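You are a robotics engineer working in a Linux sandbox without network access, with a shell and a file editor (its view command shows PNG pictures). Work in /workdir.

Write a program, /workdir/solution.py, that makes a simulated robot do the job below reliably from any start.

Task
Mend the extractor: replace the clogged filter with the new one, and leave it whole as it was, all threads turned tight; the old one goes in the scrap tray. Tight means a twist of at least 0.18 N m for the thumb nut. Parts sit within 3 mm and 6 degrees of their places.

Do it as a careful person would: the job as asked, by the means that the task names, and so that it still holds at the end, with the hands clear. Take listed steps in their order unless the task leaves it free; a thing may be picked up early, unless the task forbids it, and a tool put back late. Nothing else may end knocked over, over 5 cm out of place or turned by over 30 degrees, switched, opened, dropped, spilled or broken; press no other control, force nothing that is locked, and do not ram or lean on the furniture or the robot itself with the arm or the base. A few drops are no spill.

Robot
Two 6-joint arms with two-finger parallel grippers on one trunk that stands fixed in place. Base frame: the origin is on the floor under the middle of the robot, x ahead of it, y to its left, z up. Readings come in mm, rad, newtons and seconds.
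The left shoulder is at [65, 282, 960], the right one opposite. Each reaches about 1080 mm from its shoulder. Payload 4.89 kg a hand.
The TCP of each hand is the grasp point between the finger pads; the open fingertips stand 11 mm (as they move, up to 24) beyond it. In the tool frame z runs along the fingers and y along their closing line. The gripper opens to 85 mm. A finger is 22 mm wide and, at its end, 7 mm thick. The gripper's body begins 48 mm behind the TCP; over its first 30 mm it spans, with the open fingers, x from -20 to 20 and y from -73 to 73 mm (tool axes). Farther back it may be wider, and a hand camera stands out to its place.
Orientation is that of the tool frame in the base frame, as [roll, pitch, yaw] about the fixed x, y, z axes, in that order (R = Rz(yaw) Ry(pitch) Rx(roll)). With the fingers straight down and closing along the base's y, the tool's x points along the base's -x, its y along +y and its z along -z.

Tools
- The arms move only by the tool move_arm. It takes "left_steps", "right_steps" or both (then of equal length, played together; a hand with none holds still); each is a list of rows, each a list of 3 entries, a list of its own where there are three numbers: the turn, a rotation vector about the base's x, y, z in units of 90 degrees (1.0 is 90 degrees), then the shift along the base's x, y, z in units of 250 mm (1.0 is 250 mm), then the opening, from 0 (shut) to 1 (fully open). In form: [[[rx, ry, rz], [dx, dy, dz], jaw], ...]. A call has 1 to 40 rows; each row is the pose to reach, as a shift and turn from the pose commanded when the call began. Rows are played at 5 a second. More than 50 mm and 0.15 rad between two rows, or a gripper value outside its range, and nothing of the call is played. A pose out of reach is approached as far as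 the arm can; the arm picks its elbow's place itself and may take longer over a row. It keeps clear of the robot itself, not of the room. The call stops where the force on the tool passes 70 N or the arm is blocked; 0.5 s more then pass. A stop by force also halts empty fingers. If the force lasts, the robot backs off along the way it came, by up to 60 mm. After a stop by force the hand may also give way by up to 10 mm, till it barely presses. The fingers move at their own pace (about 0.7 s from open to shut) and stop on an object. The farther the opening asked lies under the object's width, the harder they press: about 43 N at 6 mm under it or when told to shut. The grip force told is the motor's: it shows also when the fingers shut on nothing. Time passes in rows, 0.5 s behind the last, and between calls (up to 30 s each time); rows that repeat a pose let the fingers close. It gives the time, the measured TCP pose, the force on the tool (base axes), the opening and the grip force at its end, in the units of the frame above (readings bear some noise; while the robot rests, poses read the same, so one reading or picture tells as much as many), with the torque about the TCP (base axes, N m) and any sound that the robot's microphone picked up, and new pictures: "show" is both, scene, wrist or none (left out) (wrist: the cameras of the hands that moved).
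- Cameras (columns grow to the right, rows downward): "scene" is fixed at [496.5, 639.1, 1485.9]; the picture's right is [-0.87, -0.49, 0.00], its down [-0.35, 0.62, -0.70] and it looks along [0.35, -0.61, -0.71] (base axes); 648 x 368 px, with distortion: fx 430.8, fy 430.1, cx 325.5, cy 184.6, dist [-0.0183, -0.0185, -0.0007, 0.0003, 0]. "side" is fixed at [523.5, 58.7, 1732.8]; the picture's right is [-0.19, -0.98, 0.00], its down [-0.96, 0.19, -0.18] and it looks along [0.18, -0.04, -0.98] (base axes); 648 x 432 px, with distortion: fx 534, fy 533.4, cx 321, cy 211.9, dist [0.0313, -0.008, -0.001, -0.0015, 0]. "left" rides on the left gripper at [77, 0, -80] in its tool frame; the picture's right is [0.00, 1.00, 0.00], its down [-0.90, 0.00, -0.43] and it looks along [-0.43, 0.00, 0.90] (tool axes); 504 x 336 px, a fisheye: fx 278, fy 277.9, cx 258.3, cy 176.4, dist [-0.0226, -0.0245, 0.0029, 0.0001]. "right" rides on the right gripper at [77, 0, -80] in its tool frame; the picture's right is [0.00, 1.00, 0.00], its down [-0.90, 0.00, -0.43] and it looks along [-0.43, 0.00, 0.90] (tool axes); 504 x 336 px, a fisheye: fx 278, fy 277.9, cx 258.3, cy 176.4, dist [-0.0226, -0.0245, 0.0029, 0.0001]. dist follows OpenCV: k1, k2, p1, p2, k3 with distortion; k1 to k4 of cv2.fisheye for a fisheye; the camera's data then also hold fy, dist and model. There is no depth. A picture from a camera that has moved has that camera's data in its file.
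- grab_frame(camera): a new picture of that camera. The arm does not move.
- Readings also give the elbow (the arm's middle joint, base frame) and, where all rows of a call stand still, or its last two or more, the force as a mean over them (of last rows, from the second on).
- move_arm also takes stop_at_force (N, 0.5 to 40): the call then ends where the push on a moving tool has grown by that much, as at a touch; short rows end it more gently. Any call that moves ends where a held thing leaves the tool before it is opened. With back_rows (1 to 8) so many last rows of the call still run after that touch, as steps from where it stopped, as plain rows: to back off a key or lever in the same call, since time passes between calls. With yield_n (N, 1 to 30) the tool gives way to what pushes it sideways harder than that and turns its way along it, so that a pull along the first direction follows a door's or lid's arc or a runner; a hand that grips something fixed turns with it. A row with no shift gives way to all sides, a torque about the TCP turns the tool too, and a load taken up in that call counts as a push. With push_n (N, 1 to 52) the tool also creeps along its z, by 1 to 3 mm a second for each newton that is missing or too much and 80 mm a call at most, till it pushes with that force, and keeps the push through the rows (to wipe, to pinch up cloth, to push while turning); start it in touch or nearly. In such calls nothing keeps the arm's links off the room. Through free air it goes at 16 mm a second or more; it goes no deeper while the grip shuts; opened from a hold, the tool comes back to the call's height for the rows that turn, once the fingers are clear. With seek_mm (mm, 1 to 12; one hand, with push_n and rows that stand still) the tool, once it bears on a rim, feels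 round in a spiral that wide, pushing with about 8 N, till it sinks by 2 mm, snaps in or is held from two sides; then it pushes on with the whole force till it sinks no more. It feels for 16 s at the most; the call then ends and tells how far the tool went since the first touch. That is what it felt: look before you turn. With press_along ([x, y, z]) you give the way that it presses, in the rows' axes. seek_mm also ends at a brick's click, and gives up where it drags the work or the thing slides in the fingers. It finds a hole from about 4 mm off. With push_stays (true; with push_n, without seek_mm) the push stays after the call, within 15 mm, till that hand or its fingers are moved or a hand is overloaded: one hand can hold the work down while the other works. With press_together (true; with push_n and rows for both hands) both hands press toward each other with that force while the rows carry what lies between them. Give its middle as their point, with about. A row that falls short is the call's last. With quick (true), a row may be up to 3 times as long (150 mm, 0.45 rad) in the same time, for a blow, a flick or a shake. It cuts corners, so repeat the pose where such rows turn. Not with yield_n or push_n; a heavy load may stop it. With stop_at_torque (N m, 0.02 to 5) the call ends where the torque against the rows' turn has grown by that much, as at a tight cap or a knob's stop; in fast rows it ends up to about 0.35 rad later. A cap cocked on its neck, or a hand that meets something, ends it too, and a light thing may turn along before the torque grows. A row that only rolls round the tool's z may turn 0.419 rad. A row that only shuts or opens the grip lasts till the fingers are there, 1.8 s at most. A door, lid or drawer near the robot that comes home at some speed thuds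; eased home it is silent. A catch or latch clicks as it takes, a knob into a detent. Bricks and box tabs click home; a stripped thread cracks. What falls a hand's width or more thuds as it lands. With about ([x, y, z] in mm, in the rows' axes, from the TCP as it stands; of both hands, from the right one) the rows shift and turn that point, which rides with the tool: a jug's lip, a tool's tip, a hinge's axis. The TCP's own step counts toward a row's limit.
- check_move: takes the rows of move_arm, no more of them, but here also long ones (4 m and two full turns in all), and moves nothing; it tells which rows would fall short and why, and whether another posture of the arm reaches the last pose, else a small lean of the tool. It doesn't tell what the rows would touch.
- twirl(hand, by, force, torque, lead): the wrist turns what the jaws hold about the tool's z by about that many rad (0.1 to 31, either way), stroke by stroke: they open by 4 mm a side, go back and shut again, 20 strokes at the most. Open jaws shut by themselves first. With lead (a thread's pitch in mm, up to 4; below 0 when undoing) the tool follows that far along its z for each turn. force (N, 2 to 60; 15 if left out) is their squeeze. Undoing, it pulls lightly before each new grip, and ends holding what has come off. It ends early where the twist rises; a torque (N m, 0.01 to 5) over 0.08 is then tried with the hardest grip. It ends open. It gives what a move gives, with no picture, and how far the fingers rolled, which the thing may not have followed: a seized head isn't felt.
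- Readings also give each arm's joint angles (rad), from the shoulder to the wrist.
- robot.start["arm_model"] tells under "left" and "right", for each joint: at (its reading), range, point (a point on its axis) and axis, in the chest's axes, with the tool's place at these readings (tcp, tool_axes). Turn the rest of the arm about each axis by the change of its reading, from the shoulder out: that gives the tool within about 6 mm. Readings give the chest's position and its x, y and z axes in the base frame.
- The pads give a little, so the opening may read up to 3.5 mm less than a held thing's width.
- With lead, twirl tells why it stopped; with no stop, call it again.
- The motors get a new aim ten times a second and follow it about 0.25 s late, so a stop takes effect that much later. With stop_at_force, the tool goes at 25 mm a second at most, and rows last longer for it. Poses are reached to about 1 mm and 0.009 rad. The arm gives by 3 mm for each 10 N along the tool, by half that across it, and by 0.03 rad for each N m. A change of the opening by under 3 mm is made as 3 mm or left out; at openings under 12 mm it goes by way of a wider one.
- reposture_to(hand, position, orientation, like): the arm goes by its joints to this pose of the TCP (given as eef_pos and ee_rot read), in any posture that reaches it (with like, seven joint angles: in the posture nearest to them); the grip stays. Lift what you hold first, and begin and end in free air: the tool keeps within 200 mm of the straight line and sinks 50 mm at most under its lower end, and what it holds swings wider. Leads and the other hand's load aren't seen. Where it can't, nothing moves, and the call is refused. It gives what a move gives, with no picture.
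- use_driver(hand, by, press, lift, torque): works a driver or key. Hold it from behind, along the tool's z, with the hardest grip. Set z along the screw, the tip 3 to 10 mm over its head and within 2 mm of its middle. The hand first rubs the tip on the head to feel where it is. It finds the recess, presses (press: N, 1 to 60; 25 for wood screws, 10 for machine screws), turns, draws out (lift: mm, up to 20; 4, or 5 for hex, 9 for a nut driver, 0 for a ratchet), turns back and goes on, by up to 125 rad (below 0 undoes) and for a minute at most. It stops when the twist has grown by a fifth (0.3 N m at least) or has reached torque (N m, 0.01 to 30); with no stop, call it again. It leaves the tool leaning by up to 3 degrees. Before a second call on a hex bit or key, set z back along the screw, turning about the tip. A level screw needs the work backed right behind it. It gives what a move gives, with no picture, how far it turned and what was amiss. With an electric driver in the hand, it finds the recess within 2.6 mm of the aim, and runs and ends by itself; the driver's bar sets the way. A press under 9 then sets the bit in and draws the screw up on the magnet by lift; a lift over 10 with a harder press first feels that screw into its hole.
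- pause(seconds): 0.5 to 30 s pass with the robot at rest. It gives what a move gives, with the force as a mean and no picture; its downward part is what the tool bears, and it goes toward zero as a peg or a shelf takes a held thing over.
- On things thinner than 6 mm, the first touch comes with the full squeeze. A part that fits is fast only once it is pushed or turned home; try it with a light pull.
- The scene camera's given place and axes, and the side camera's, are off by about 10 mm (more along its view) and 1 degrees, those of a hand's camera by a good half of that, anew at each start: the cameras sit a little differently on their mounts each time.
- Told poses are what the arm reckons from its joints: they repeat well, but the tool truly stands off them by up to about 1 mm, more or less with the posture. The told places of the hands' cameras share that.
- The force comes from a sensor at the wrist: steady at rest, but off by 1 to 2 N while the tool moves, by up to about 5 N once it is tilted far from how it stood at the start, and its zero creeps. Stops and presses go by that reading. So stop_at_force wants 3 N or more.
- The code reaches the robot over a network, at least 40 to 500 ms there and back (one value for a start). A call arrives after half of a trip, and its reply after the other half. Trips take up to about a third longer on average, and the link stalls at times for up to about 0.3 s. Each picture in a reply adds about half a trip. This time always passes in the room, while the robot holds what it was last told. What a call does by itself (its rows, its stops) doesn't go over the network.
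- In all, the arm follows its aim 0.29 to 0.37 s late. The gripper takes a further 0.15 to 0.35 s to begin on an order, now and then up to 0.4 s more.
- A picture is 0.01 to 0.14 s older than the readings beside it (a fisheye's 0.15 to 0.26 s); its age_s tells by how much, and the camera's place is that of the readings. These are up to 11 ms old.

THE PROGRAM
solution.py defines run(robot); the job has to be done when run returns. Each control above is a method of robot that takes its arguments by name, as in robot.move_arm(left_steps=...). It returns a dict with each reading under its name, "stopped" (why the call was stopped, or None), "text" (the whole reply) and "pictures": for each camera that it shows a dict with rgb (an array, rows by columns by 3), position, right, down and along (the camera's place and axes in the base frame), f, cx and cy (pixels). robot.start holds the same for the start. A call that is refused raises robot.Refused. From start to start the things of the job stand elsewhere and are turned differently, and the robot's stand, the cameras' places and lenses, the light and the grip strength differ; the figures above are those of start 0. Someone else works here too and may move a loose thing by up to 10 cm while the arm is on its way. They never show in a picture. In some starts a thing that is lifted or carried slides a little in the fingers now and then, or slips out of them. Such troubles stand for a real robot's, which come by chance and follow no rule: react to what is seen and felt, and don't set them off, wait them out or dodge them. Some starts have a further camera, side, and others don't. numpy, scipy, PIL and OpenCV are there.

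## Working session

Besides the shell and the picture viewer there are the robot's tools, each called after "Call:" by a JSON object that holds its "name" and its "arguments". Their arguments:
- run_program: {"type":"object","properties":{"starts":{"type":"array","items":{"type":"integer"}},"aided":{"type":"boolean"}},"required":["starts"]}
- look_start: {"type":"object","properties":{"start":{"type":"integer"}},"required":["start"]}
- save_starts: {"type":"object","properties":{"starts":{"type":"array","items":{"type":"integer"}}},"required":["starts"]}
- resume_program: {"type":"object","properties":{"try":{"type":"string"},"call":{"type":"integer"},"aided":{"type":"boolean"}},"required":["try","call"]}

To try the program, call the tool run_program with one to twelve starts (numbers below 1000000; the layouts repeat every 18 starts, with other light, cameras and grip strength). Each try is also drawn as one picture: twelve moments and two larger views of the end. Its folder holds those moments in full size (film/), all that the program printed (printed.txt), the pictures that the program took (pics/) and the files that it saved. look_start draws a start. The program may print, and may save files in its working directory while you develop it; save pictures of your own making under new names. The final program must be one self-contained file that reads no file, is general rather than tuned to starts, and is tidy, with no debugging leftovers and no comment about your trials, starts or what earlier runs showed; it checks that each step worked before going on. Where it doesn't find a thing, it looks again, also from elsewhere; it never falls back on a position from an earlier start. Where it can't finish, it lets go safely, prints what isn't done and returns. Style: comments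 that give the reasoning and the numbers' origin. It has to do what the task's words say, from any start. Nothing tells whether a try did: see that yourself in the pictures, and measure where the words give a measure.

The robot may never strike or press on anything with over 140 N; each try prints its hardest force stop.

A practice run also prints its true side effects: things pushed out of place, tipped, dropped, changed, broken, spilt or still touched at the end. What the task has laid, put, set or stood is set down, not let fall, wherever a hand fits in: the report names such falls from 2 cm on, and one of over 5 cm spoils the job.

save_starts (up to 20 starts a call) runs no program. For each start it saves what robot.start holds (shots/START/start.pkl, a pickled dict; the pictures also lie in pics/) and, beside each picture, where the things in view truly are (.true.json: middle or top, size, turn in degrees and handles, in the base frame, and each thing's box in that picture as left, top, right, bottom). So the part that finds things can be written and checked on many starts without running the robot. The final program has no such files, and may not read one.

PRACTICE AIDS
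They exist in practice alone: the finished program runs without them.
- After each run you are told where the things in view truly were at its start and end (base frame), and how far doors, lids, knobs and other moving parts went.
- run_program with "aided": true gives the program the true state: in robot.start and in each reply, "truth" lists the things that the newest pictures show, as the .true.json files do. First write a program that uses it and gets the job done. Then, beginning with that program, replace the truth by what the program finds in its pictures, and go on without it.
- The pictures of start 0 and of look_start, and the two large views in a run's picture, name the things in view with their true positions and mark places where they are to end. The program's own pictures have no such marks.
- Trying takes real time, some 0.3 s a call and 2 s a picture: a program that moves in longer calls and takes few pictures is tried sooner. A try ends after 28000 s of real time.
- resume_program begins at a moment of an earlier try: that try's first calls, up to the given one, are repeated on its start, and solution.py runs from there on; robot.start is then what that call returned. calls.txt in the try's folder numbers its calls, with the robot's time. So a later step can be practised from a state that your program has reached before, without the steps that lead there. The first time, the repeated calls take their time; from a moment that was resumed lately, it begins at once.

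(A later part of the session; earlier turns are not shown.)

Call:
{"name": "run_program", "arguments": {"starts": [0,1,2,4,5,7,8,10,12,13,14,15], "aided": true}}

```text
start 0: the program ran to its end; ended at 1293 s after 239 calls; force stops 0; side effects: none; picture: runs/011_start0/film.png
truly, at the start (base frame, mm): new filter middle [742.0, 323.0, 753.0], turned -120.0 degrees; filter grille middle [807.0, 80.0, 832.0], turned -90.0 degrees; thumb nut middle [807.0, 146.0, 831.0], turned -90.0 degrees; thumb nut middle [807.0, 15.0, 831.0], turned -90.0 degrees; clogged filter middle [807.0, 80.0, 803.0], turned -90.0 degrees; scrap tray top [842.0, -145.0, 744.0], turned -90.0 degrees; scrap tray middle [842.0, -145.0, 754.0], turned -90.0 degrees
truly, at the end (base frame, mm): new filter middle [807.0, 80.0, 803.0], turned -90.0 degrees; filter grille middle [807.0, 80.0, 832.0], turned -90.0 degrees; thumb nut middle [807.0, 146.0, 831.0], turned -126.0 degrees; thumb nut middle [807.0, 14.0, 831.0], turned -48.0 degrees; clogged filter middle [829.0, -144.0, 757.0], turned -90.0 degrees; scrap tray top [842.0, -145.0, 744.0], turned -90.0 degrees
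[70] done: find the extractor
[312] done: take off the first thumb nut
[655] done: take off the second thumb nut
[680]   the grille slipped out of the fingers; trying again
[722] done: take off the grille
[767] done: put the clogged filter in the scrap tray
[815] done: fit the new filter
[865] done: fit the grille
[1076] done: fit and tighten the first thumb nut
[1288] done: fit and tighten the second thumb nut

start 1: the program ran to its end; ended at 361 s after 68 calls; force stops 0; side effects: none; picture: runs/011_start1/film.png
truly, at the start (base frame, mm): new filter middle [818.0, 280.0, 753.0], turned 91.0 degrees; filter grille middle [807.0, 80.0, 832.0], turned -90.0 degrees; thumb nut middle [807.0, 146.0, 831.0], turned -90.0 degrees; thumb nut middle [807.0, 15.0, 831.0], turned -90.0 degrees; clogged filter middle [807.0, 80.0, 803.0], turned -90.0 degrees; scrap tray top [842.0, -145.0, 744.0], turned -90.0 degrees
truly, at the end (base frame, mm): new filter middle [818.0, 280.0, 753.0], turned 91.0 degrees; filter grille middle [807.0, 80.0, 832.0], turned -90.0 degrees; thumb nut middle [793.0, 139.0, 833.0], turned -160.0 degrees; thumb nut middle [807.0, 14.0, 831.0], turned -90.0 degrees; clogged filter middle [807.0, 80.0, 803.0], turned -90.0 degrees; scrap tray top [842.0, -145.0, 744.0], turned -90.0 degrees
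[65] done: find the extractor
[305]   the thumb nut slipped out of the fingers; trying again
[330] Stopped, for there is no room on the bench. Not done: take off the first thumb nut; take off the second thumb nut; take off the grille; put the clogged filter in the scrap tray; fit the new filter; fit the grille; fit and tighten the first thumb nut; fit and tighten the second thumb nut

start 2: the program ran to its end; ended at 1231 s after 230 calls; force stops 0; side effects: none; picture: runs/011_start2/film.png
truly, at the start (base frame, mm): new filter middle [894.0, 344.0, 753.0], turned -178.0 degrees; filter grille middle [857.0, 80.0, 832.0], turned -90.0 degrees; thumb nut middle [857.0, 146.0, 831.0], turned -90.0 degrees; thumb nut middle [857.0, 15.0, 831.0], turned -90.0 degrees; clogged filter middle [857.0, 80.0, 803.0], turned -90.0 degrees; scrap tray top [892.0, -145.0, 744.0], turned -90.0 degrees
truly, at the end (base frame, mm): new filter middle [857.0, 81.0, 803.0], turned 90.0 degrees; filter grille middle [857.0, 80.0, 832.0], turned -90.0 degrees; thumb nut middle [857.0, 146.0, 831.0], turned 56.0 degrees; thumb nut middle [857.0, 15.0, 831.0], turned 56.0 degrees; clogged filter middle [889.0, -143.0, 757.0], turned -90.0 degrees; scrap tray top [892.0, -145.0, 744.0], turned -90.0 degrees
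[74] done: find the extractor
[367] done: take off the first thumb nut
[624] done: take off the second thumb nut
[668] done: take off the grille
[713] done: put the clogged filter in the scrap tray
[760] done: fit the new filter
[801] done: fit the grille
[1007] done: fit and tighten the first thumb nut
[1226] done: fit and tighten the second thumb nut

start 4: the program ran to its end; ended at 1167 s after 225 calls; force stops 0; side effects: none; picture: runs/011_start4/film.png
truly, at the start (base frame, mm): new filter middle [785.0, 223.0, 753.0], turned 83.0 degrees; filter grille middle [857.0, -20.0, 832.0], turned -90.0 degrees; thumb nut middle [857.0, 46.0, 831.0], turned -90.0 degrees; thumb nut middle [857.0, -85.0, 831.0], turned -90.0 degrees; clogged filter middle [857.0, -20.0, 803.0], turned -90.0 degrees; scrap tray top [892.0, -245.0, 744.0], turned -90.0 degrees
truly, at the end (base frame, mm): new filter middle [857.0, -20.0, 803.0], turned 90.0 degrees; filter grille middle [857.0, -20.0, 832.0], turned -90.0 degrees; thumb nut middle [857.0, 46.0, 831.0], turned -123.0 degrees; thumb nut middle [857.0, -85.0, 831.0], turned -122.0 degrees; clogged filter middle [887.0, -244.0, 757.0], turned -90.0 degrees; scrap tray top [892.0, -245.0, 744.0], turned -90.0 degrees
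[80] done: find the extractor
[316] done: take off the first thumb nut
[556] done: take off the second thumb nut
[601] done: take off the grille
[641] done: put the clogged filter in the scrap tray
[689] done: fit the new filter
[736] done: fit the grille
[949] done: fit and tighten the first thumb nut
[1163] done: fit and tighten the second thumb nut

start 5: the program ran to its end; ended at 1329 s after 233 calls; force stops 0; side effects: none; picture: runs/011_start5/film.png
truly, at the start (base frame, mm): new filter middle [757.0, 252.0, 753.0], turned 165.0 degrees; filter grille middle [807.0, 30.0, 832.0], turned -90.0 degrees; thumb nut middle [807.0, 96.0, 831.0], turned -90.0 degrees; thumb nut middle [807.0, -35.0, 831.0], turned -90.0 degrees; clogged filter middle [807.0, 30.0, 803.0], turned -90.0 degrees; scrap tray top [842.0, -195.0, 744.0], turned -90.0 degrees; scrap tray middle [842.0, -195.0, 754.0], turned -90.0 degrees
truly, at the end (base frame, mm): new filter middle [807.0, 30.0, 803.0], turned 90.0 degrees; filter grille middle [807.0, 30.0, 832.0], turned -90.0 degrees; thumb nut middle [807.0, 95.0, 831.0], turned -19.0 degrees; thumb nut middle [807.0, -35.0, 831.0], turned -124.0 degrees; clogged filter middle [838.0, -192.0, 757.0], turned -90.0 degrees; scrap tray top [842.0, -195.0, 744.0], turned -90.0 degrees
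[74] done: find the extractor
[426] done: take off the first thumb nut
[673] done: take off the second thumb nut
[726] done: take off the grille
[774] done: put the clogged filter in the scrap tray
[826] done: fit the new filter
[878] done: fit the grille
[1094] done: fit and tighten the first thumb nut
[1324] done: fit and tighten the second thumb nut

start 7: the program ran to its end; ended at 1173 s after 229 calls; force stops 0; side effects: none; picture: runs/011_start7/film.png
truly, at the start (base frame, mm): new filter middle [800.0, 335.0, 753.0], turned 104.0 degrees; filter grille middle [857.0, 80.0, 832.0], turned -90.0 degrees; thumb nut middle [857.0, 146.0, 831.0], turned -90.0 degrees; thumb nut middle [857.0, 15.0, 831.0], turned -90.0 degrees; clogged filter middle [857.0, 80.0, 803.0], turned -90.0 degrees; scrap tray top [892.0, -145.0, 744.0], turned -90.0 degrees
truly, at the end (base frame, mm): new filter middle [857.0, 80.0, 803.0], turned 90.0 degrees; filter grille middle [857.0, 80.0, 832.0], turned -90.0 degrees; thumb nut middle [857.0, 146.0, 831.0], turned 54.0 degrees; thumb nut middle [857.0, 15.0, 831.0], turned 57.0 degrees; clogged filter middle [888.0, -143.0, 757.0], turned -90.0 degrees; scrap tray top [892.0, -145.0, 744.0], turned -90.0 degrees
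[68] done: find the extractor
[330] done: take off the first thumb nut
[584] done: take off the second thumb nut
[626] done: take off the grille
[670] done: put the clogged filter in the scrap tray
[716] done: fit the new filter
[762] done: fit the grille
[966] done: fit and tighten the first thumb nut
[1169] done: fit and tighten the second thumb nut

start 8: the program ran to its end; ended at 1217 s after 235 calls; force stops 0; side effects: none; picture: runs/011_start8/film.png
truly, at the start (base frame, mm): new filter middle [781.0, 346.0, 753.0], turned -22.0 degrees; filter grille middle [807.0, 130.0, 832.0], turned -90.0 degrees; thumb nut middle [807.0, 196.0, 831.0], turned -90.0 degrees; thumb nut middle [807.0, 65.0, 831.0], turned -90.0 degrees; clogged filter middle [807.0, 130.0, 803.0], turned -90.0 degrees; scrap tray top [842.0, -95.0, 744.0], turned -90.0 degrees; scrap tray middle [842.0, -95.0, 754.0], turned -90.0 degrees
truly, at the end (base frame, mm): new filter middle [807.0, 130.0, 803.0], turned -90.0 degrees; filter grille middle [807.0, 130.0, 832.0], turned -90.0 degrees; thumb nut middle [807.0, 196.0, 831.0], turned -125.0 degrees; thumb nut middle [807.0, 65.0, 831.0], turned -124.0 degrees; clogged filter middle [839.0, -96.0, 757.0], turned -91.0 degrees; scrap tray top [842.0, -95.0, 744.0], turned -90.0 degrees
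[77] done: find the extractor
[353] done: take off the first thumb nut
[590] done: take off the second thumb nut
[637] done: take off the grille
[684] done: put the clogged filter in the scrap tray
[733] done: fit the new filter
[784] done: fit the grille
[794]   the thumb nut is no longer where it was seen; trying again
[1004] done: fit and tighten the first thumb nut
[1213] done: fit and tighten the second thumb nut

start 10: the program ran to its end; ended at 1137 s after 230 calls; force stops 0; side effects: none; picture: runs/011_start10/film.png
truly, at the start (base frame, mm): new filter middle [799.0, 148.0, 753.0], turned 129.0 degrees; filter grille middle [857.0, -70.0, 832.0], turned -90.0 degrees; thumb nut middle [857.0, -4.0, 831.0], turned -90.0 degrees; thumb nut middle [857.0, -135.0, 831.0], turned -90.0 degrees; clogged filter middle [857.0, -70.0, 803.0], turned -90.0 degrees; scrap tray top [892.0, -295.0, 744.0], turned -90.0 degrees; scrap tray middle [892.0, -295.0, 754.0], turned -90.0 degrees
truly, at the end (base frame, mm): new filter middle [857.0, -70.0, 803.0], turned 90.0 degrees; filter grille middle [857.0, -71.0, 832.0], turned -90.0 degrees; thumb nut middle [857.0, -4.0, 831.0], turned -124.0 degrees; thumb nut middle [857.0, -135.0, 831.0], turned 167.0 degrees; clogged filter middle [888.0, -292.0, 757.0], turned -89.0 degrees; scrap tray top [892.0, -295.0, 744.0], turned -90.0 degrees
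[70] done: find the extractor
[304] done: take off the first thumb nut
[581] done: take off the second thumb nut
[620] done: take off the grille
[654] done: put the clogged filter in the scrap tray
[700] done: fit the new filter
[736] done: fit the grille
[935] done: fit and tighten the first thumb nut
[1134] done: fit and tighten the second thumb nut

start 12: the program ran to its end; ended at 1224 s after 229 calls; force stops 0; side effects: none; picture: runs/011_start12/film.png
truly, at the start (base frame, mm): new filter middle [830.0, 177.0, 753.0], turned 74.0 degrees; filter grille middle [857.0, -20.0, 832.0], turned -90.0 degrees; thumb nut middle [857.0, 46.0, 831.0], turned -90.0 degrees; thumb nut middle [857.0, -85.0, 831.0], turned -90.0 degrees; clogged filter middle [857.0, -20.0, 803.0], turned -90.0 degrees; scrap tray top [892.0, -245.0, 744.0], turned -90.0 degrees
truly, at the end (base frame, mm): new filter middle [858.0, -21.0, 803.0], turned 90.0 degrees; filter grille middle [858.0, -20.0, 832.0], turned -90.0 degrees; thumb nut middle [857.0, 45.0, 831.0], turned -124.0 degrees; thumb nut middle [857.0, -86.0, 831.0], turned 1.0 degrees; clogged filter middle [884.0, -237.0, 757.0], turned -90.0 degrees; scrap tray top [892.0, -245.0, 744.0], turned -90.0 degrees
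[70] done: find the extractor
[297] done: take off the first thumb nut
[662] done: take off the second thumb nut
[702] done: take off the grille
[736] done: put the clogged filter in the scrap tray
[776] done: fit the new filter
[816] done: fit the grille
[1018] done: fit and tighten the first thumb nut
[1221] done: fit and tighten the second thumb nut

start 13: the program ran to its end; ended at 1261 s after 244 calls; force stops 0; side effects: none; picture: runs/011_start13/film.png
truly, at the start (base frame, mm): new filter middle [850.0, 242.0, 753.0], turned 77.0 degrees; filter grille middle [857.0, 30.0, 832.0], turned -90.0 degrees; thumb nut middle [857.0, 96.0, 831.0], turned -90.0 degrees; thumb nut middle [857.0, -35.0, 831.0], turned -90.0 degrees; clogged filter middle [857.0, 30.0, 803.0], turned -90.0 degrees; scrap tray top [892.0, -195.0, 744.0], turned -90.0 degrees
truly, at the end (base frame, mm): new filter middle [858.0, 29.0, 803.0], turned 90.0 degrees; filter grille middle [856.0, 31.0, 832.0], turned -90.0 degrees; thumb nut middle [857.0, 96.0, 831.0], turned -124.0 degrees; thumb nut middle [857.0, -35.0, 831.0], turned -123.0 degrees; clogged filter middle [888.0, -194.0, 757.0], turned -89.0 degrees; scrap tray top [892.0, -195.0, 744.0], turned -90.0 degrees
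[83] done: find the extractor
[360] done: take off the first thumb nut
[601] done: take off the second thumb nut
[653] done: take off the grille
[702] done: put the clogged filter in the scrap tray
[752] done: fit the new filter
[806] done: fit the grille
[1014] done: fit and tighten the first thumb nut
[1257] done: fit and tighten the second thumb nut

start 14: the program ran to its end; ended at 1240 s after 227 calls; force stops 0; side effects: none; picture: runs/011_start14/film.png
truly, at the start (base frame, mm): new filter middle [751.0, 303.0, 753.0], turned 87.0 degrees; filter grille middle [857.0, 130.0, 832.0], turned -90.0 degrees; thumb nut middle [857.0, 196.0, 831.0], turned -90.0 degrees; thumb nut middle [857.0, 65.0, 831.0], turned -90.0 degrees; clogged filter middle [857.0, 130.0, 803.0], turned -90.0 degrees; scrap tray top [892.0, -95.0, 744.0], turned -90.0 degrees
truly, at the end (base frame, mm): new filter middle [857.0, 130.0, 803.0], turned 90.0 degrees; filter grille middle [857.0, 130.0, 832.0], turned -90.0 degrees; thumb nut middle [857.0, 196.0, 831.0], turned 54.0 degrees; thumb nut middle [857.0, 65.0, 831.0], turned 57.0 degrees; clogged filter middle [889.0, -91.0, 757.0], turned -90.0 degrees; scrap tray top [892.0, -95.0, 744.0], turned -90.0 degrees
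[80] done: find the extractor
[346] done: take off the first thumb nut
[608] done: take off the second thumb nut
[657] done: take off the grille
[707] done: put the clogged filter in the scrap tray
[758] done: fit the new filter
[812] done: fit the grille
[1024] done: fit and tighten the first thumb nut
[1235] done: fit and tighten the second thumb nut

start 15: the program ran to its end; ended at 1263 s after 227 calls; force stops 0; side effects: none; picture: runs/011_start15/film.png
truly, at the start (base frame, mm): new filter middle [827.0, 151.0, 753.0], turned 146.0 degrees; filter grille middle [807.0, -70.0, 832.0], turned -90.0 degrees; thumb nut middle [807.0, -4.0, 831.0], turned -90.0 degrees; thumb nut middle [807.0, -135.0, 831.0], turned -90.0 degrees; clogged filter middle [807.0, -70.0, 803.0], turned -90.0 degrees; scrap tray top [842.0, -295.0, 744.0], turned -90.0 degrees; scrap tray middle [842.0, -295.0, 754.0], turned -90.0 degrees
truly, at the end (base frame, mm): new filter middle [807.0, -70.0, 803.0], turned 90.0 degrees; filter grille middle [808.0, -70.0, 832.0], turned -90.0 degrees; thumb nut middle [807.0, -5.0, 831.0], turned -115.0 degrees; thumb nut middle [807.0, -136.0, 831.0], turned -124.0 degrees; clogged filter middle [839.0, -291.0, 757.0], turned -89.0 degrees; scrap tray top [842.0, -295.0, 744.0], turned -90.0 degrees; scrap tray middle [842.0, -295.0, 754.0], turned -90.0 degrees
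[74] done: find the extractor
[394] done: take off the first thumb nut
[633] done: take off the second thumb nut
[680] done: take off the grille
[722] done: put the clogged filter in the scrap tray
[771] done: fit the new filter
[819] done: fit the grille
[1043] done: fit and tighten the first thumb nut
[1259] done: fit and tighten the second thumb nut
```

```bash
cd /workdir; for s in 0 2 5 10 12; do echo "== $s"; awk '/done: fit the grille/{p=1} p' runs/011_start$s/log.txt | grep -E "twirl|NUTH|let_go|##" | cut -c1-230; done
```

```text
== 0
[  865.4] ## done: fit the grille
[  867.4] NUTH 51 None
[  898.7]   let_go>set_jaw l 807.2 145.4 855.7 | 179.2 0.2 164.9 F -0.8 0.5 0.2 T -0.01 g 40.1  
[  969.2]   fit_nut>twirl l 806.6 145.4 850.0 | -180.0 -0.2 16.1 F -1.1 1.0 -0.3 T -0.01 g 38.0  ['fingers rolled: 18.326', 'strokes: 7']
[ 1035.4]   fit_nut>twirl l 807.6 146.1 849.9 | 179.5 -0.6 16.8 F -1.2 1.1 0.2 T -0.01 g 38.0  ['fingers rolled: 15.708', 'strokes: 6']
[ 1073.4]   fit_nut>twirl l 807.0 145.6 851.0 | 180.0 -0.2 -171.7 F -0.7 0.4 0.2 T 0.0 g 38.4 the twist at the wrist rose to the torque asked for ['fingers rolled: 3.944', 'strokes: 4']
[ 1076.4] NUTH 58 0.26848245576798035
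[ 1076.4] ## done: fit and tighten the first thumb nut
[ 1079.8] NUTH 59 None
[ 1111.1]   let_go>set_jaw l 807.4 14.4 855.5 | 178.8 -0.5 164.9 F -1.5 0.6 0.3 T 0.0 g 39.5  
[ 1180.1]   fit_nut>twirl l 806.8 14.8 849.6 | 179.3 0.4 5.5 F -1.3 0.7 0.3 T 0.01 g 38.4  ['fingers rolled: 18.5', 'strokes: 7']
[ 1247.1]   fit_nut>twirl l 806.4 14.7 850.1 | 179.4 0.7 5.9 F -0.6 0.7 0.9 T 0.0 g 38.8  ['fingers rolled: 15.708', 'strokes: 6']
[ 1285.3]   fit_nut>twirl l 807.6 14.8 851.5 | 179.8 0.3 176.6 F -0.6 0.8 0.3 T 0.01 g 39.1 the twist at the wrist rose to the torque asked for ['fingers rolled: 3.944', 'strokes: 4']
[ 1288.2] NUTH 66 0.41145995005263103
[ 1288.2] ## done: fit and tighten the second thumb nut
== 2
[  800.6] ## done: fit the grille
[  802.5] NUTH 48 None
[  831.5]   let_go>set_jaw l 857.8 145.6 855.3 | 178.9 0.2 165.1 F -0.4 -1.0 1.7 T 0.03 g 40.0  
[  900.7]   fit_nut>twirl l 857.1 146.1 850.2 | -179.8 -0.2 14.8 F -0.3 -0.8 1.8 T 0.02 g 38.1  ['fingers rolled: 18.326', 'strokes: 7']
[  967.0]   fit_nut>twirl l 856.7 146.0 850.8 | 179.4 -0.1 15.5 F -0.4 -0.6 1.7 T 0.03 g 38.4  ['fingers rolled: 15.708', 'strokes: 6']
[ 1004.3]   fit_nut>twirl l 858.0 146.3 851.9 | 179.7 -0.2 -169.8 F -0.9 -0.3 1.7 T 0.02 g 38.4 the twist at the wrist rose to the torque asked for ['fingers rolled: 3.944', 'strokes: 4']
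[ 1007.2] NUTH 55 0.5772442761683578
[ 1007.2] ## done: fit and tighten the first thumb nut
[ 1009.4] NUTH 56 None
[ 1048.9]   let_go>set_jaw l 858.0 14.8 855.7 | 179.7 0.0 150.0 F -0.4 0.0 2.6 T 0.04 g 39.6  
[ 1117.2]   fit_nut>twirl l 857.3 15.2 850.5 | 179.9 -0.4 10.0 F -0.2 -0.6 1.4 T 0.03 g 38.4  ['fingers rolled: 18.151', 'strokes: 7']
[ 1184.7]   fit_nut>twirl l 857.7 15.4 849.3 | 179.9 0.0 10.3 F -0.7 -1.4 2.3 T 0.02 g 38.4  ['fingers rolled: 15.708', 'strokes: 6']
[ 1223.3]   fit_nut>twirl l 856.9 15.2 852.0 | 179.9 -0.2 159.6 F -0.6 -0.7 2.5 T 0.01 g 39.3 the twist at the wrist rose to the torque asked for ['fingers rolled: 4.398', 'strokes: 4']
[ 1226.4] NUTH 63 0.7469809422757407
[ 1226.4] ## done: fit and tighten the second thumb nut
== 5
[  878.2] ## done: fit the grille
[  881.2] NUTH 47 None
[  915.1]   let_go>set_jaw l 806.0 95.8 855.7 | 179.2 -1.0 164.9 F 0.0 0.5 0.1 T 0.0 g 39.7  
[  983.8]   fit_nut>twirl l 807.4 95.6 850.8 | -180.0 -0.4 15.5 F 0.0 0.3 -0.1 T 0.03 g 38.3  ['fingers rolled: 18.326', 'strokes: 7']
[ 1051.2]   fit_nut>twirl l 806.9 95.5 851.2 | -179.7 -0.2 15.6 F 0.1 0.5 0.1 T 0.0 g 38.9  ['fingers rolled: 15.708', 'strokes: 6']
[ 1090.8]   fit_nut>twirl l 806.9 95.4 852.6 | -179.9 0.2 176.3 F 0.2 0.4 -0.1 T 0.0 g 39.2 the twist at the wrist rose to the torque asked for ['fingers rolled: 3.91', 'strokes: 4']
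[ 1094.0] NUTH 54 0.43134458514441576
[ 1094.0] ## done: fit and tighten the first thumb nut
[ 1101.7] NUTH 55 None
[ 1145.1]   let_go>set_jaw r 807.4 -35.9 856.2 | 179.9 0.0 -164.9 F -0.4 -0.2 -0.6 T 0.0 g 40.0  
[ 1215.2]   fit_nut>twirl r 807.6 -35.5 851.6 | -180.0 0.0 45.8 F 0.1 -0.3 -1.2 T -0.01 g 38.1  ['fingers rolled: 18.326', 'strokes: 7']
[ 1282.1]   fit_nut>twirl r 807.3 -35.9 851.1 | 179.9 -0.6 46.2 F 0.2 -0.5 -0.7 T -0.01 g 38.3  ['fingers rolled: 15.708', 'strokes: 6']
[ 1320.2]   fit_nut>twirl r 807.6 -35.7 852.1 | -180.0 -0.6 -139.6 F -0.9 -1.0 -1.1 T -0.02 g 38.3 the twist at the wrist rose to the torque asked for ['fingers rolled: 3.91', 'strokes: 4']
[ 1324.3] NUTH 62 0.5426451838549156
[ 1324.3] ## done: fit and tighten the second thumb nut
== 10
[  736.1] ## done: fit the grille
[  738.3] NUTH 49 None
[  763.5]   let_go>set_jaw r 857.2 -4.7 855.9 | 179.6 0.3 -164.9 F -0.3 -0.2 0.7 T 0.01 g 40.3  
[  831.8]   fit_nut>twirl r 857.3 -4.7 850.1 | -179.9 0.1 45.2 F -0.6 -0.4 0.2 T 0.02 g 37.9  ['fingers rolled: 18.326', 'strokes: 7']
[  895.6]   fit_nut>twirl r 857.3 -4.6 850.8 | 179.5 -0.5 45.3 F -0.5 -0.4 -0.2 T 0.0 g 38.4  ['fingers rolled: 15.708', 'strokes: 6']
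[  932.1]   fit_nut>twirl r 857.0 -5.0 852.6 | 179.9 -0.3 -140.4 F -0.2 0.0 -0.1 T 0.02 g 38.4 the twist at the wrist rose to the torque asked for ['fingers rolled: 3.979', 'strokes: 4']
[  935.2] NUTH 56 0.09331046401769072
[  935.2] ## done: fit and tighten the first thumb nut
[  937.7] NUTH 57 None
[  963.5]   let_go>set_jaw r 857.8 -136.0 855.1 | 179.0 0.2 -164.9 F -0.4 -0.5 -0.2 T 0.02 g 40.8  
[ 1029.9]   fit_nut>twirl r 857.1 -135.4 851.5 | 179.2 -0.4 35.8 F -0.4 0.4 0.2 T 0.02 g 38.4  ['fingers rolled: 18.5', 'strokes: 7']
[ 1094.0]   fit_nut>twirl r 857.0 -135.7 850.6 | 179.5 -0.6 35.6 F -0.4 -0.3 0.5 T 0.03 g 38.9  ['fingers rolled: 15.708', 'strokes: 6']
[ 1130.8]   fit_nut>twirl r 857.5 -135.5 853.2 | 179.8 -0.1 -148.9 F -0.4 -0.3 0.6 T 0.03 g 39.1 the twist at the wrist rose to the torque asked for ['fingers rolled: 3.979', 'strokes: 4']
[ 1133.7] NUTH 64 0.5833515978200694
[ 1133.7] ## done: fit and tighten the second thumb nut
== 12
[  816.3] ## done: fit the grille
[  823.7] NUTH 47 None
[  848.5]   let_go>set_jaw l 857.3 45.3 855.6 | -178.9 -0.4 164.9 F -0.6 0.2 0.5 T 0.05 g 40.0  
[  915.0]   fit_nut>twirl l 856.6 45.1 850.5 | 179.1 0.0 14.4 F -0.6 -0.3 0.2 T 0.02 g 38.1  ['fingers rolled: 18.326', 'strokes: 7']
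[  979.2]   fit_nut>twirl l 857.3 45.4 849.4 | 179.6 -0.7 14.8 F -0.8 0.2 0.7 T 0.03 g 38.1  ['fingers rolled: 15.708', 'strokes: 6']
[ 1015.7]   fit_nut>twirl l 857.0 44.9 853.9 | 179.8 0.0 -170.1 F -0.3 0.7 0.4 T 0.02 g 38.3 the twist at the wrist rose to the torque asked for ['fingers rolled: 3.997', 'strokes: 4']
[ 1018.2] NUTH 54 -0.15407637932503349
[ 1018.2] ## done: fit and tighten the first thumb nut
[ 1025.1] NUTH 55 None
[ 1050.6]   let_go>set_jaw r 857.3 -85.4 855.6 | 178.8 0.8 -165.1 F -0.8 0.2 0.7 T -0.01 g 40.5  
[ 1116.9]   fit_nut>twirl r 857.2 -84.8 850.7 | 179.8 -0.6 45.0 F -0.5 0.5 0.6 T -0.02 g 38.1  ['fingers rolled: 18.326', 'strokes: 7']
[ 1180.8]   fit_nut>twirl r 857.4 -84.9 851.6 | 179.8 -0.1 44.6 F -0.8 0.0 0.7 T -0.01 g 38.3  ['fingers rolled: 15.708', 'strokes: 6']
[ 1217.5]   fit_nut>twirl r 857.0 -85.2 852.5 | 179.9 -0.3 -134.5 F -0.7 0.2 0.6 T 0.0 g 38.3 the twist at the wrist rose to the torque asked for ['fingers rolled: 3.997', 'strokes: 4']
[ 1221.0] NUTH 62 0.6730873991020871
[ 1221.0] ## done: fit and tighten the second thumb nut
```

```bash
cd /workdir && awk '/done: find the extractor/{p=1} p' runs/011_start1/log.txt | cut -c1-250; echo; awk '/done: take off the second/{p=1} /done: take off the grille/{p=0} p' runs/011_start0/log.txt | cut -c1-220
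```

```text
[   64.8] ## done: find the extractor
[   69.9]   go>retire r 560.0 -400.2 1060.0 | 179.9 -0.2 -180.0 F 0.9 0.1 0.3 T 0.01 g 85.1  
[   72.8]   nut_height>go l 806.2 144.9 887.4 | -179.9 -0.3 -179.8 F 0.0 0.1 0.4 T 0.02 g 40.3  
[   72.8] NUTH 13 1.1335329731801949
[   75.5]   straddle>lower l 806.1 145.1 849.3 | -179.9 -0.2 -179.8 F -0.2 0.1 0.1 T 0.02 g 40.3  
[  146.1]   unscrew>twirl l 806.5 145.4 852.7 | -179.8 0.5 -40.1 F -0.3 0.1 0.3 T 0.01 g 38.9  ['fingers rolled: -15.01', 'strokes: 6']
[  147.2]   straddle>lower l 806.4 145.5 852.7 | -179.9 0.1 -40.1 F -0.2 0.0 0.1 T 0.01 g 38.9  
[  212.7]   unscrew>twirl l 806.7 145.5 854.8 | -179.5 0.2 -40.2 F 0.0 0.3 0.3 T 0.03 g 38.9  ['fingers rolled: -12.566', 'strokes: 5']
[  213.8]   straddle>lower l 806.5 145.3 854.7 | 179.8 -0.1 -40.2 F -0.4 0.4 0.2 T 0.01 g 38.9  
[  280.4]   unscrew>twirl l 806.6 145.7 857.0 | -179.6 0.3 -40.4 F 0.2 0.3 0.5 T 0.03 g 38.9  ['fingers rolled: -12.566', 'strokes: 5']
[  281.5]   straddle>lower l 805.8 144.9 855.1 | -179.8 -0.2 -40.4 F 0.1 0.1 0.4 T 0.03 g 38.9  
[  300.1]   unscrew>twirl l 806.7 145.8 859.9 | 179.8 -0.1 -40.4 F -0.2 0.6 -0.3 T 0.0 g 26.0 it has come off its thread and is still held ['fingers rolled: -3.142', 'strokes: 2']
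[  302.0]   take_off_nut>unscrew l 806.4 145.9 874.2 | 179.8 -0.1 -40.4 F -0.6 0.5 -0.3 T 0.01 g 26.0  
[  303.3]   look_from>go l 806.1 145.8 887.6 | 179.8 -0.1 -40.4 F -0.2 0.5 -0.6 T 0.01 g 26.0  
[  304.8]   look_from>go l 775.9 130.5 918.6 | 180.0 -0.1 -73.7 F 0.1 0.5 0.5 T 0.01 g 0.0 row 5 (left hand): the held thing left the tool; the commanded pose is 
[  304.8] ##   the thumb nut slipped out of the fingers; trying again
[  308.5]   nut_height>go l 805.8 145.8 887.8 | -180.0 -0.3 179.9 F -0.3 0.5 0.3 T 0.02 g 40.0  
[  308.5] NUTH 14 None
[  310.6]   look_from>go l 805.8 146.0 963.8 | -179.7 0.0 179.9 F 0.0 0.5 0.1 T 0.01 g 85.1  
[  310.6] DET 15 sightings thumb nut  | [794.35 137.87 823.34] yaw 90.09 tilt 13.7 ERR [-0.36 -0.59 -2.38] 0.0 tilt 20 | [807.14  14.5  823.37] yaw 90.28 tilt 0.9 ERR [ 0.02  0.46 -0.13] 0.0 tilt 0 | [794.48 139.18 824.46] yaw 89.23 tilt 17.5 ERR [-0
[  314.2]   go>retire l 560.0 399.5 1059.6 | -180.0 0.0 179.9 F 0.0 0.2 0.3 T 0.01 g 85.1  
[  318.5]   pick>go r 787.5 135.3 887.6 | 179.6 17.2 -149.7 F -0.4 -0.6 -0.1 T 0.02 g 44.5  
[  318.5] DET 16 confirm thumb nut  | [793.26 138.05 827.17] yaw 89.25 tilt 17.7 ERR [-1.66 -1.19  1.32] 0.0 tilt 20 | [793.62 138.39 827.05] yaw 89.17 tilt 18.5 ERR [-1.35 -0.96  1.16] 0.0 tilt 20
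[  318.5] DET 17 confirm thumb nut  | [793.19 138.21 827.09] yaw 89.23 tilt 17.5 ERR [-1.73 -0.96  1.24] 0.0 tilt 20 | [793.71 138.45 826.96] yaw 89.07 tilt 18.5 ERR [-1.34 -0.78  1.07] 0.0 tilt 20
[  320.1]   take_off_nut>pick r 786.8 133.8 878.5 | 179.6 17.2 -149.8 F -0.3 -0.1 -0.1 T 0.0 g 44.5  
[  320.1] DET 18 confirm thumb nut  | [793.33 138.1  827.22] yaw 89.17 tilt 17.8 ERR [-1.65 -1.04  1.37] 0.0 tilt 20 | [793.52 138.08 827.49] yaw 88.98 tilt 18.8 ERR [-1.61 -1.08  1.59] 0.0 tilt 20
[  321.4]   take_off_nut>pick r 786.9 134.1 872.7 | -179.9 17.8 -149.6 F -0.7 0.4 0.9 T -0.02 g 44.5  
[  323.9]   take_off_nut>pick r 786.4 133.9 851.4 | -179.9 17.8 -149.6 F -0.1 -0.2 0.5 T 0.01 g 44.5  
[  325.6]   pick>set_jaw r 786.4 133.9 851.5 | -179.9 17.8 -149.6 F 0.0 -0.2 0.4 T 0.02 g 26.0  
[  327.1]   look_from>go r 786.3 134.0 887.9 | -179.9 17.7 -149.6 F -0.2 0.4 -0.8 T -0.04 g 26.0  
[  329.6]   look_from>go r 676.5 79.7 1019.3 | -180.0 -0.1 180.0 F 0.7 -0.1 -1.2 T -0.01 g 25.5  
[  329.6] ## Stopped, for there is no room on the bench. Not done: take off the first thumb nut; take off the second thumb nut; take off the grille; put the clogged filter in the scrap tray; fit the new filter; fit the grille; fit and tighten the fir
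[  348.0]   put_aside>go r 786.1 134.1 887.8 | -179.9 17.7 -149.5 F -0.5 -0.5 0.0 T 0.01 g 25.5  
[  351.7]   recover>put_aside r 786.1 134.7 851.4 | -179.8 17.7 -149.5 F 0.4 -0.2 1.1 T 0.01 g 25.5 row 15 (right hand): TOUCH; the commanded pose now lies on the row's l 
[  353.4]   let_go>set_jaw r 786.1 134.7 851.4 | -179.8 17.7 -149.5 F -0.2 -0.3 0.3 T 0.0 g 40.9  
[  355.1]   recover>set_jaw r 786.1 134.7 851.4 | -179.8 17.7 -149.5 F 0.0 -0.2 0.1 T 0.01 g 50.7  
[  356.6]   leave>recover r 786.1 134.5 887.5 | -179.8 17.7 -149.5 F -0.3 -0.1 -0.7 T -0.02 g 50.7  
[  360.7]   leave>retire r 560.1 -400.9 1059.8 | 179.9 0.2 180.0 F 0.8 -0.1 -0.7 T -0.02 g 50.7  

[  654.7] ## done: take off the second thumb nut
[  657.2]   look_from>go l 671.2 56.5 887.6 | 180.0 -0.9 179.9 F 0.0 0.4 0.2 T 0.0 g 85.1  
[  659.2]   look_from>go l 677.2 80.2 1019.5 | -179.9 -0.1 -179.9 F -0.1 0.3 -0.6 T 0.0 g 85.1  
[  659.2] PARK 19 [686.59 -96.43 739.72] yaw 89.85 tilt 0.0
[  661.6]   look_from>go l 806.7 80.6 959.3 | -180.0 -0.2 -179.9 F 0.2 0.0 0.3 T 0.0 g 85.1  
[  661.6] DET 20 sightings grille  | [806.72  80.15 818.91] yaw 89.83 tilt 0.2 ERR [-0.31  0.15 -1.09] -0.2 tilt 0
[  666.4]   pick>go l 807.0 80.1 887.6 | -180.0 -0.2 89.9 F -0.7 -0.2 -0.1 T 0.01 g 25.6  
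[  666.4] DET 21 confirm grille  | [807.    79.99 819.74] yaw 89.90 tilt 0.1 ERR [ 0.01 -0.04 -0.26] -0.1 tilt 0
[  666.4] DET 22 confirm grille  | [806.97  80.   819.65] yaw 89.88 tilt 0.1 ERR [-0.03 -0.02 -0.35] -0.1 tilt 0
[  668.9]   take_off_grille>pick l 807.2 80.0 881.4 | -180.0 -0.2 89.9 F 0.1 0.4 -0.1 T 0.0 g 25.6  
[  668.9] DET 23 confirm grille  | [807.13  79.89 819.76] yaw 89.89 tilt 0.1 ERR [ 0.13 -0.12 -0.24] -0.1 tilt 0
[  670.9]   take_off_grille>pick l 807.3 79.9 875.4 | -180.0 -0.2 89.9 F -0.2 0.7 0.0 T 0.01 g 25.6  
[  673.8]   take_off_grille>pick l 806.9 79.9 849.2 | -180.0 -0.2 89.9 F 0.1 0.5 0.4 T 0.01 g 25.6  
[  676.0]   pick>set_jaw l 806.8 79.9 849.3 | -180.0 -0.2 89.9 F 0.6 0.5 0.2 T 0.02 g 8.0  
[  678.3]   persist>take_off_grille l 806.9 79.6 869.2 | -180.0 -0.2 89.9 F -0.6 0.2 -1.9 T 0.0 g 8.0  
[  680.0]   put>go l 807.1 79.5 887.5 | -180.0 -0.2 89.9 F -0.6 0.8 -0.7 T -0.01 g 0.0 row 3 (left hand): the held thing left the tool; the commanded pose is 
[  680.0] ##   the grille slipped out of the fingers; trying again
[  683.5]   look_from>go l 807.3 80.3 960.0 | 179.8 0.1 -180.0 F -0.7 0.3 -0.3 T -0.01 g 85.1  
[  683.5] DET 24 sightings grille  | [807.    80.53 818.99] yaw 89.94 tilt 0.3 ERR [-0.06 -0.44 -1.01] -0.1 tilt 0
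[  688.4]   pick>go l 807.4 80.7 887.6 | -180.0 -0.1 90.2 F -0.6 0.3 -0.1 T 0.0 g 25.6  
[  688.4] DET 25 confirm grille  | [807.12  80.74 819.92] yaw 89.92 tilt 0.2 ERR [ 0.12 -0.31 -0.08] -0.1 tilt 0
[  688.4] DET 26 confirm grille  | [807.09  80.73 819.78] yaw 89.88 tilt 0.2 ERR [ 0.09 -0.31 -0.22] -0.1 tilt 0
[  691.0]   take_off_grille>pick l 807.3 80.7 881.5 | -180.0 -0.1 89.7 F -0.5 0.6 0.4 T 0.01 g 25.6  
[  691.0] DET 27 confirm grille  | [806.95  80.71 819.85] yaw 89.88 tilt 0.2 ERR [-0.05 -0.34 -0.15] -0.1 tilt 0
[  692.9]   take_off_grille>pick l 806.5 80.1 875.4 | -180.0 -0.1 89.7 F -0.8 0.1 0.1 T 0.01 g 25.6  
[  695.8]   take_off_grille>pick l 807.2 80.5 849.3 | -180.0 -0.1 89.7 F -0.7 0.2 -0.4 T 0.01 g 25.6  
[  698.0]   pick>set_jaw l 807.2 80.5 849.3 | -180.0 -0.1 90.2 F -0.5 0.5 0.0 T 0.0 g 8.0  
[  700.3]   persist>take_off_grille l 806.6 80.4 869.2 | -180.0 -0.1 90.2 F -0.4 0.8 -1.5 T -0.01 g 8.0  
[  701.8]   put>go l 806.7 80.6 887.8 | -180.0 -0.1 90.2 F -0.4 0.4 -1.7 T -0.01 g 8.0  
[  704.8]   put>go l 686.9 -96.5 887.9 | -180.0 -0.1 90.2 F -0.3 0.6 -1.0 T 0.01 g 8.0  
[  704.8] DET 28 check_hold grille  | [686.9  -96.43 858.75] yaw 90.15 tilt 0.3 ERR [-0.15 -0.46  0.75] 0.1 tilt 0
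[  704.8] HOLD [ 0.02 -0.01 29.15] yaw -179.97 tilt 179.8
[  711.3]   put>lower l 687.1 -96.5 780.5 | -179.9 -0.1 89.7 F -0.5 1.2 -1.4 T 0.01 g 8.0  
[  714.4]   take_off_grille>put l 686.8 -96.6 769.4 | -180.0 -0.1 89.7 F -0.7 1.4 1.1 T -0.01 g 8.0 row 11 (left hand): TOUCH; the commanded pose now lies on the row's li 
[  716.3]   let_go>set_jaw l 686.8 -96.7 769.4 | -180.0 -0.1 89.7 F 0.3 0.6 -0.1 T 0.0 g 22.0  
[  718.6]   look_from>go l 686.3 -96.5 887.7 | -179.8 0.1 89.7 F -0.6 0.5 -0.5 T 0.0 g 84.7  
[  722.1]   look_from>go l 686.2 -96.4 887.6 | -179.9 0.1 -179.9 F -0.5 0.4 -0.1 T -0.01 g 84.7  
[  722.1] DET 29 lies_at grille  | [686.48 -96.72 738.97] yaw 89.50 tilt 0.1 ERR [-0.53  0.3  -1.03] -0.5 tilt 0
```

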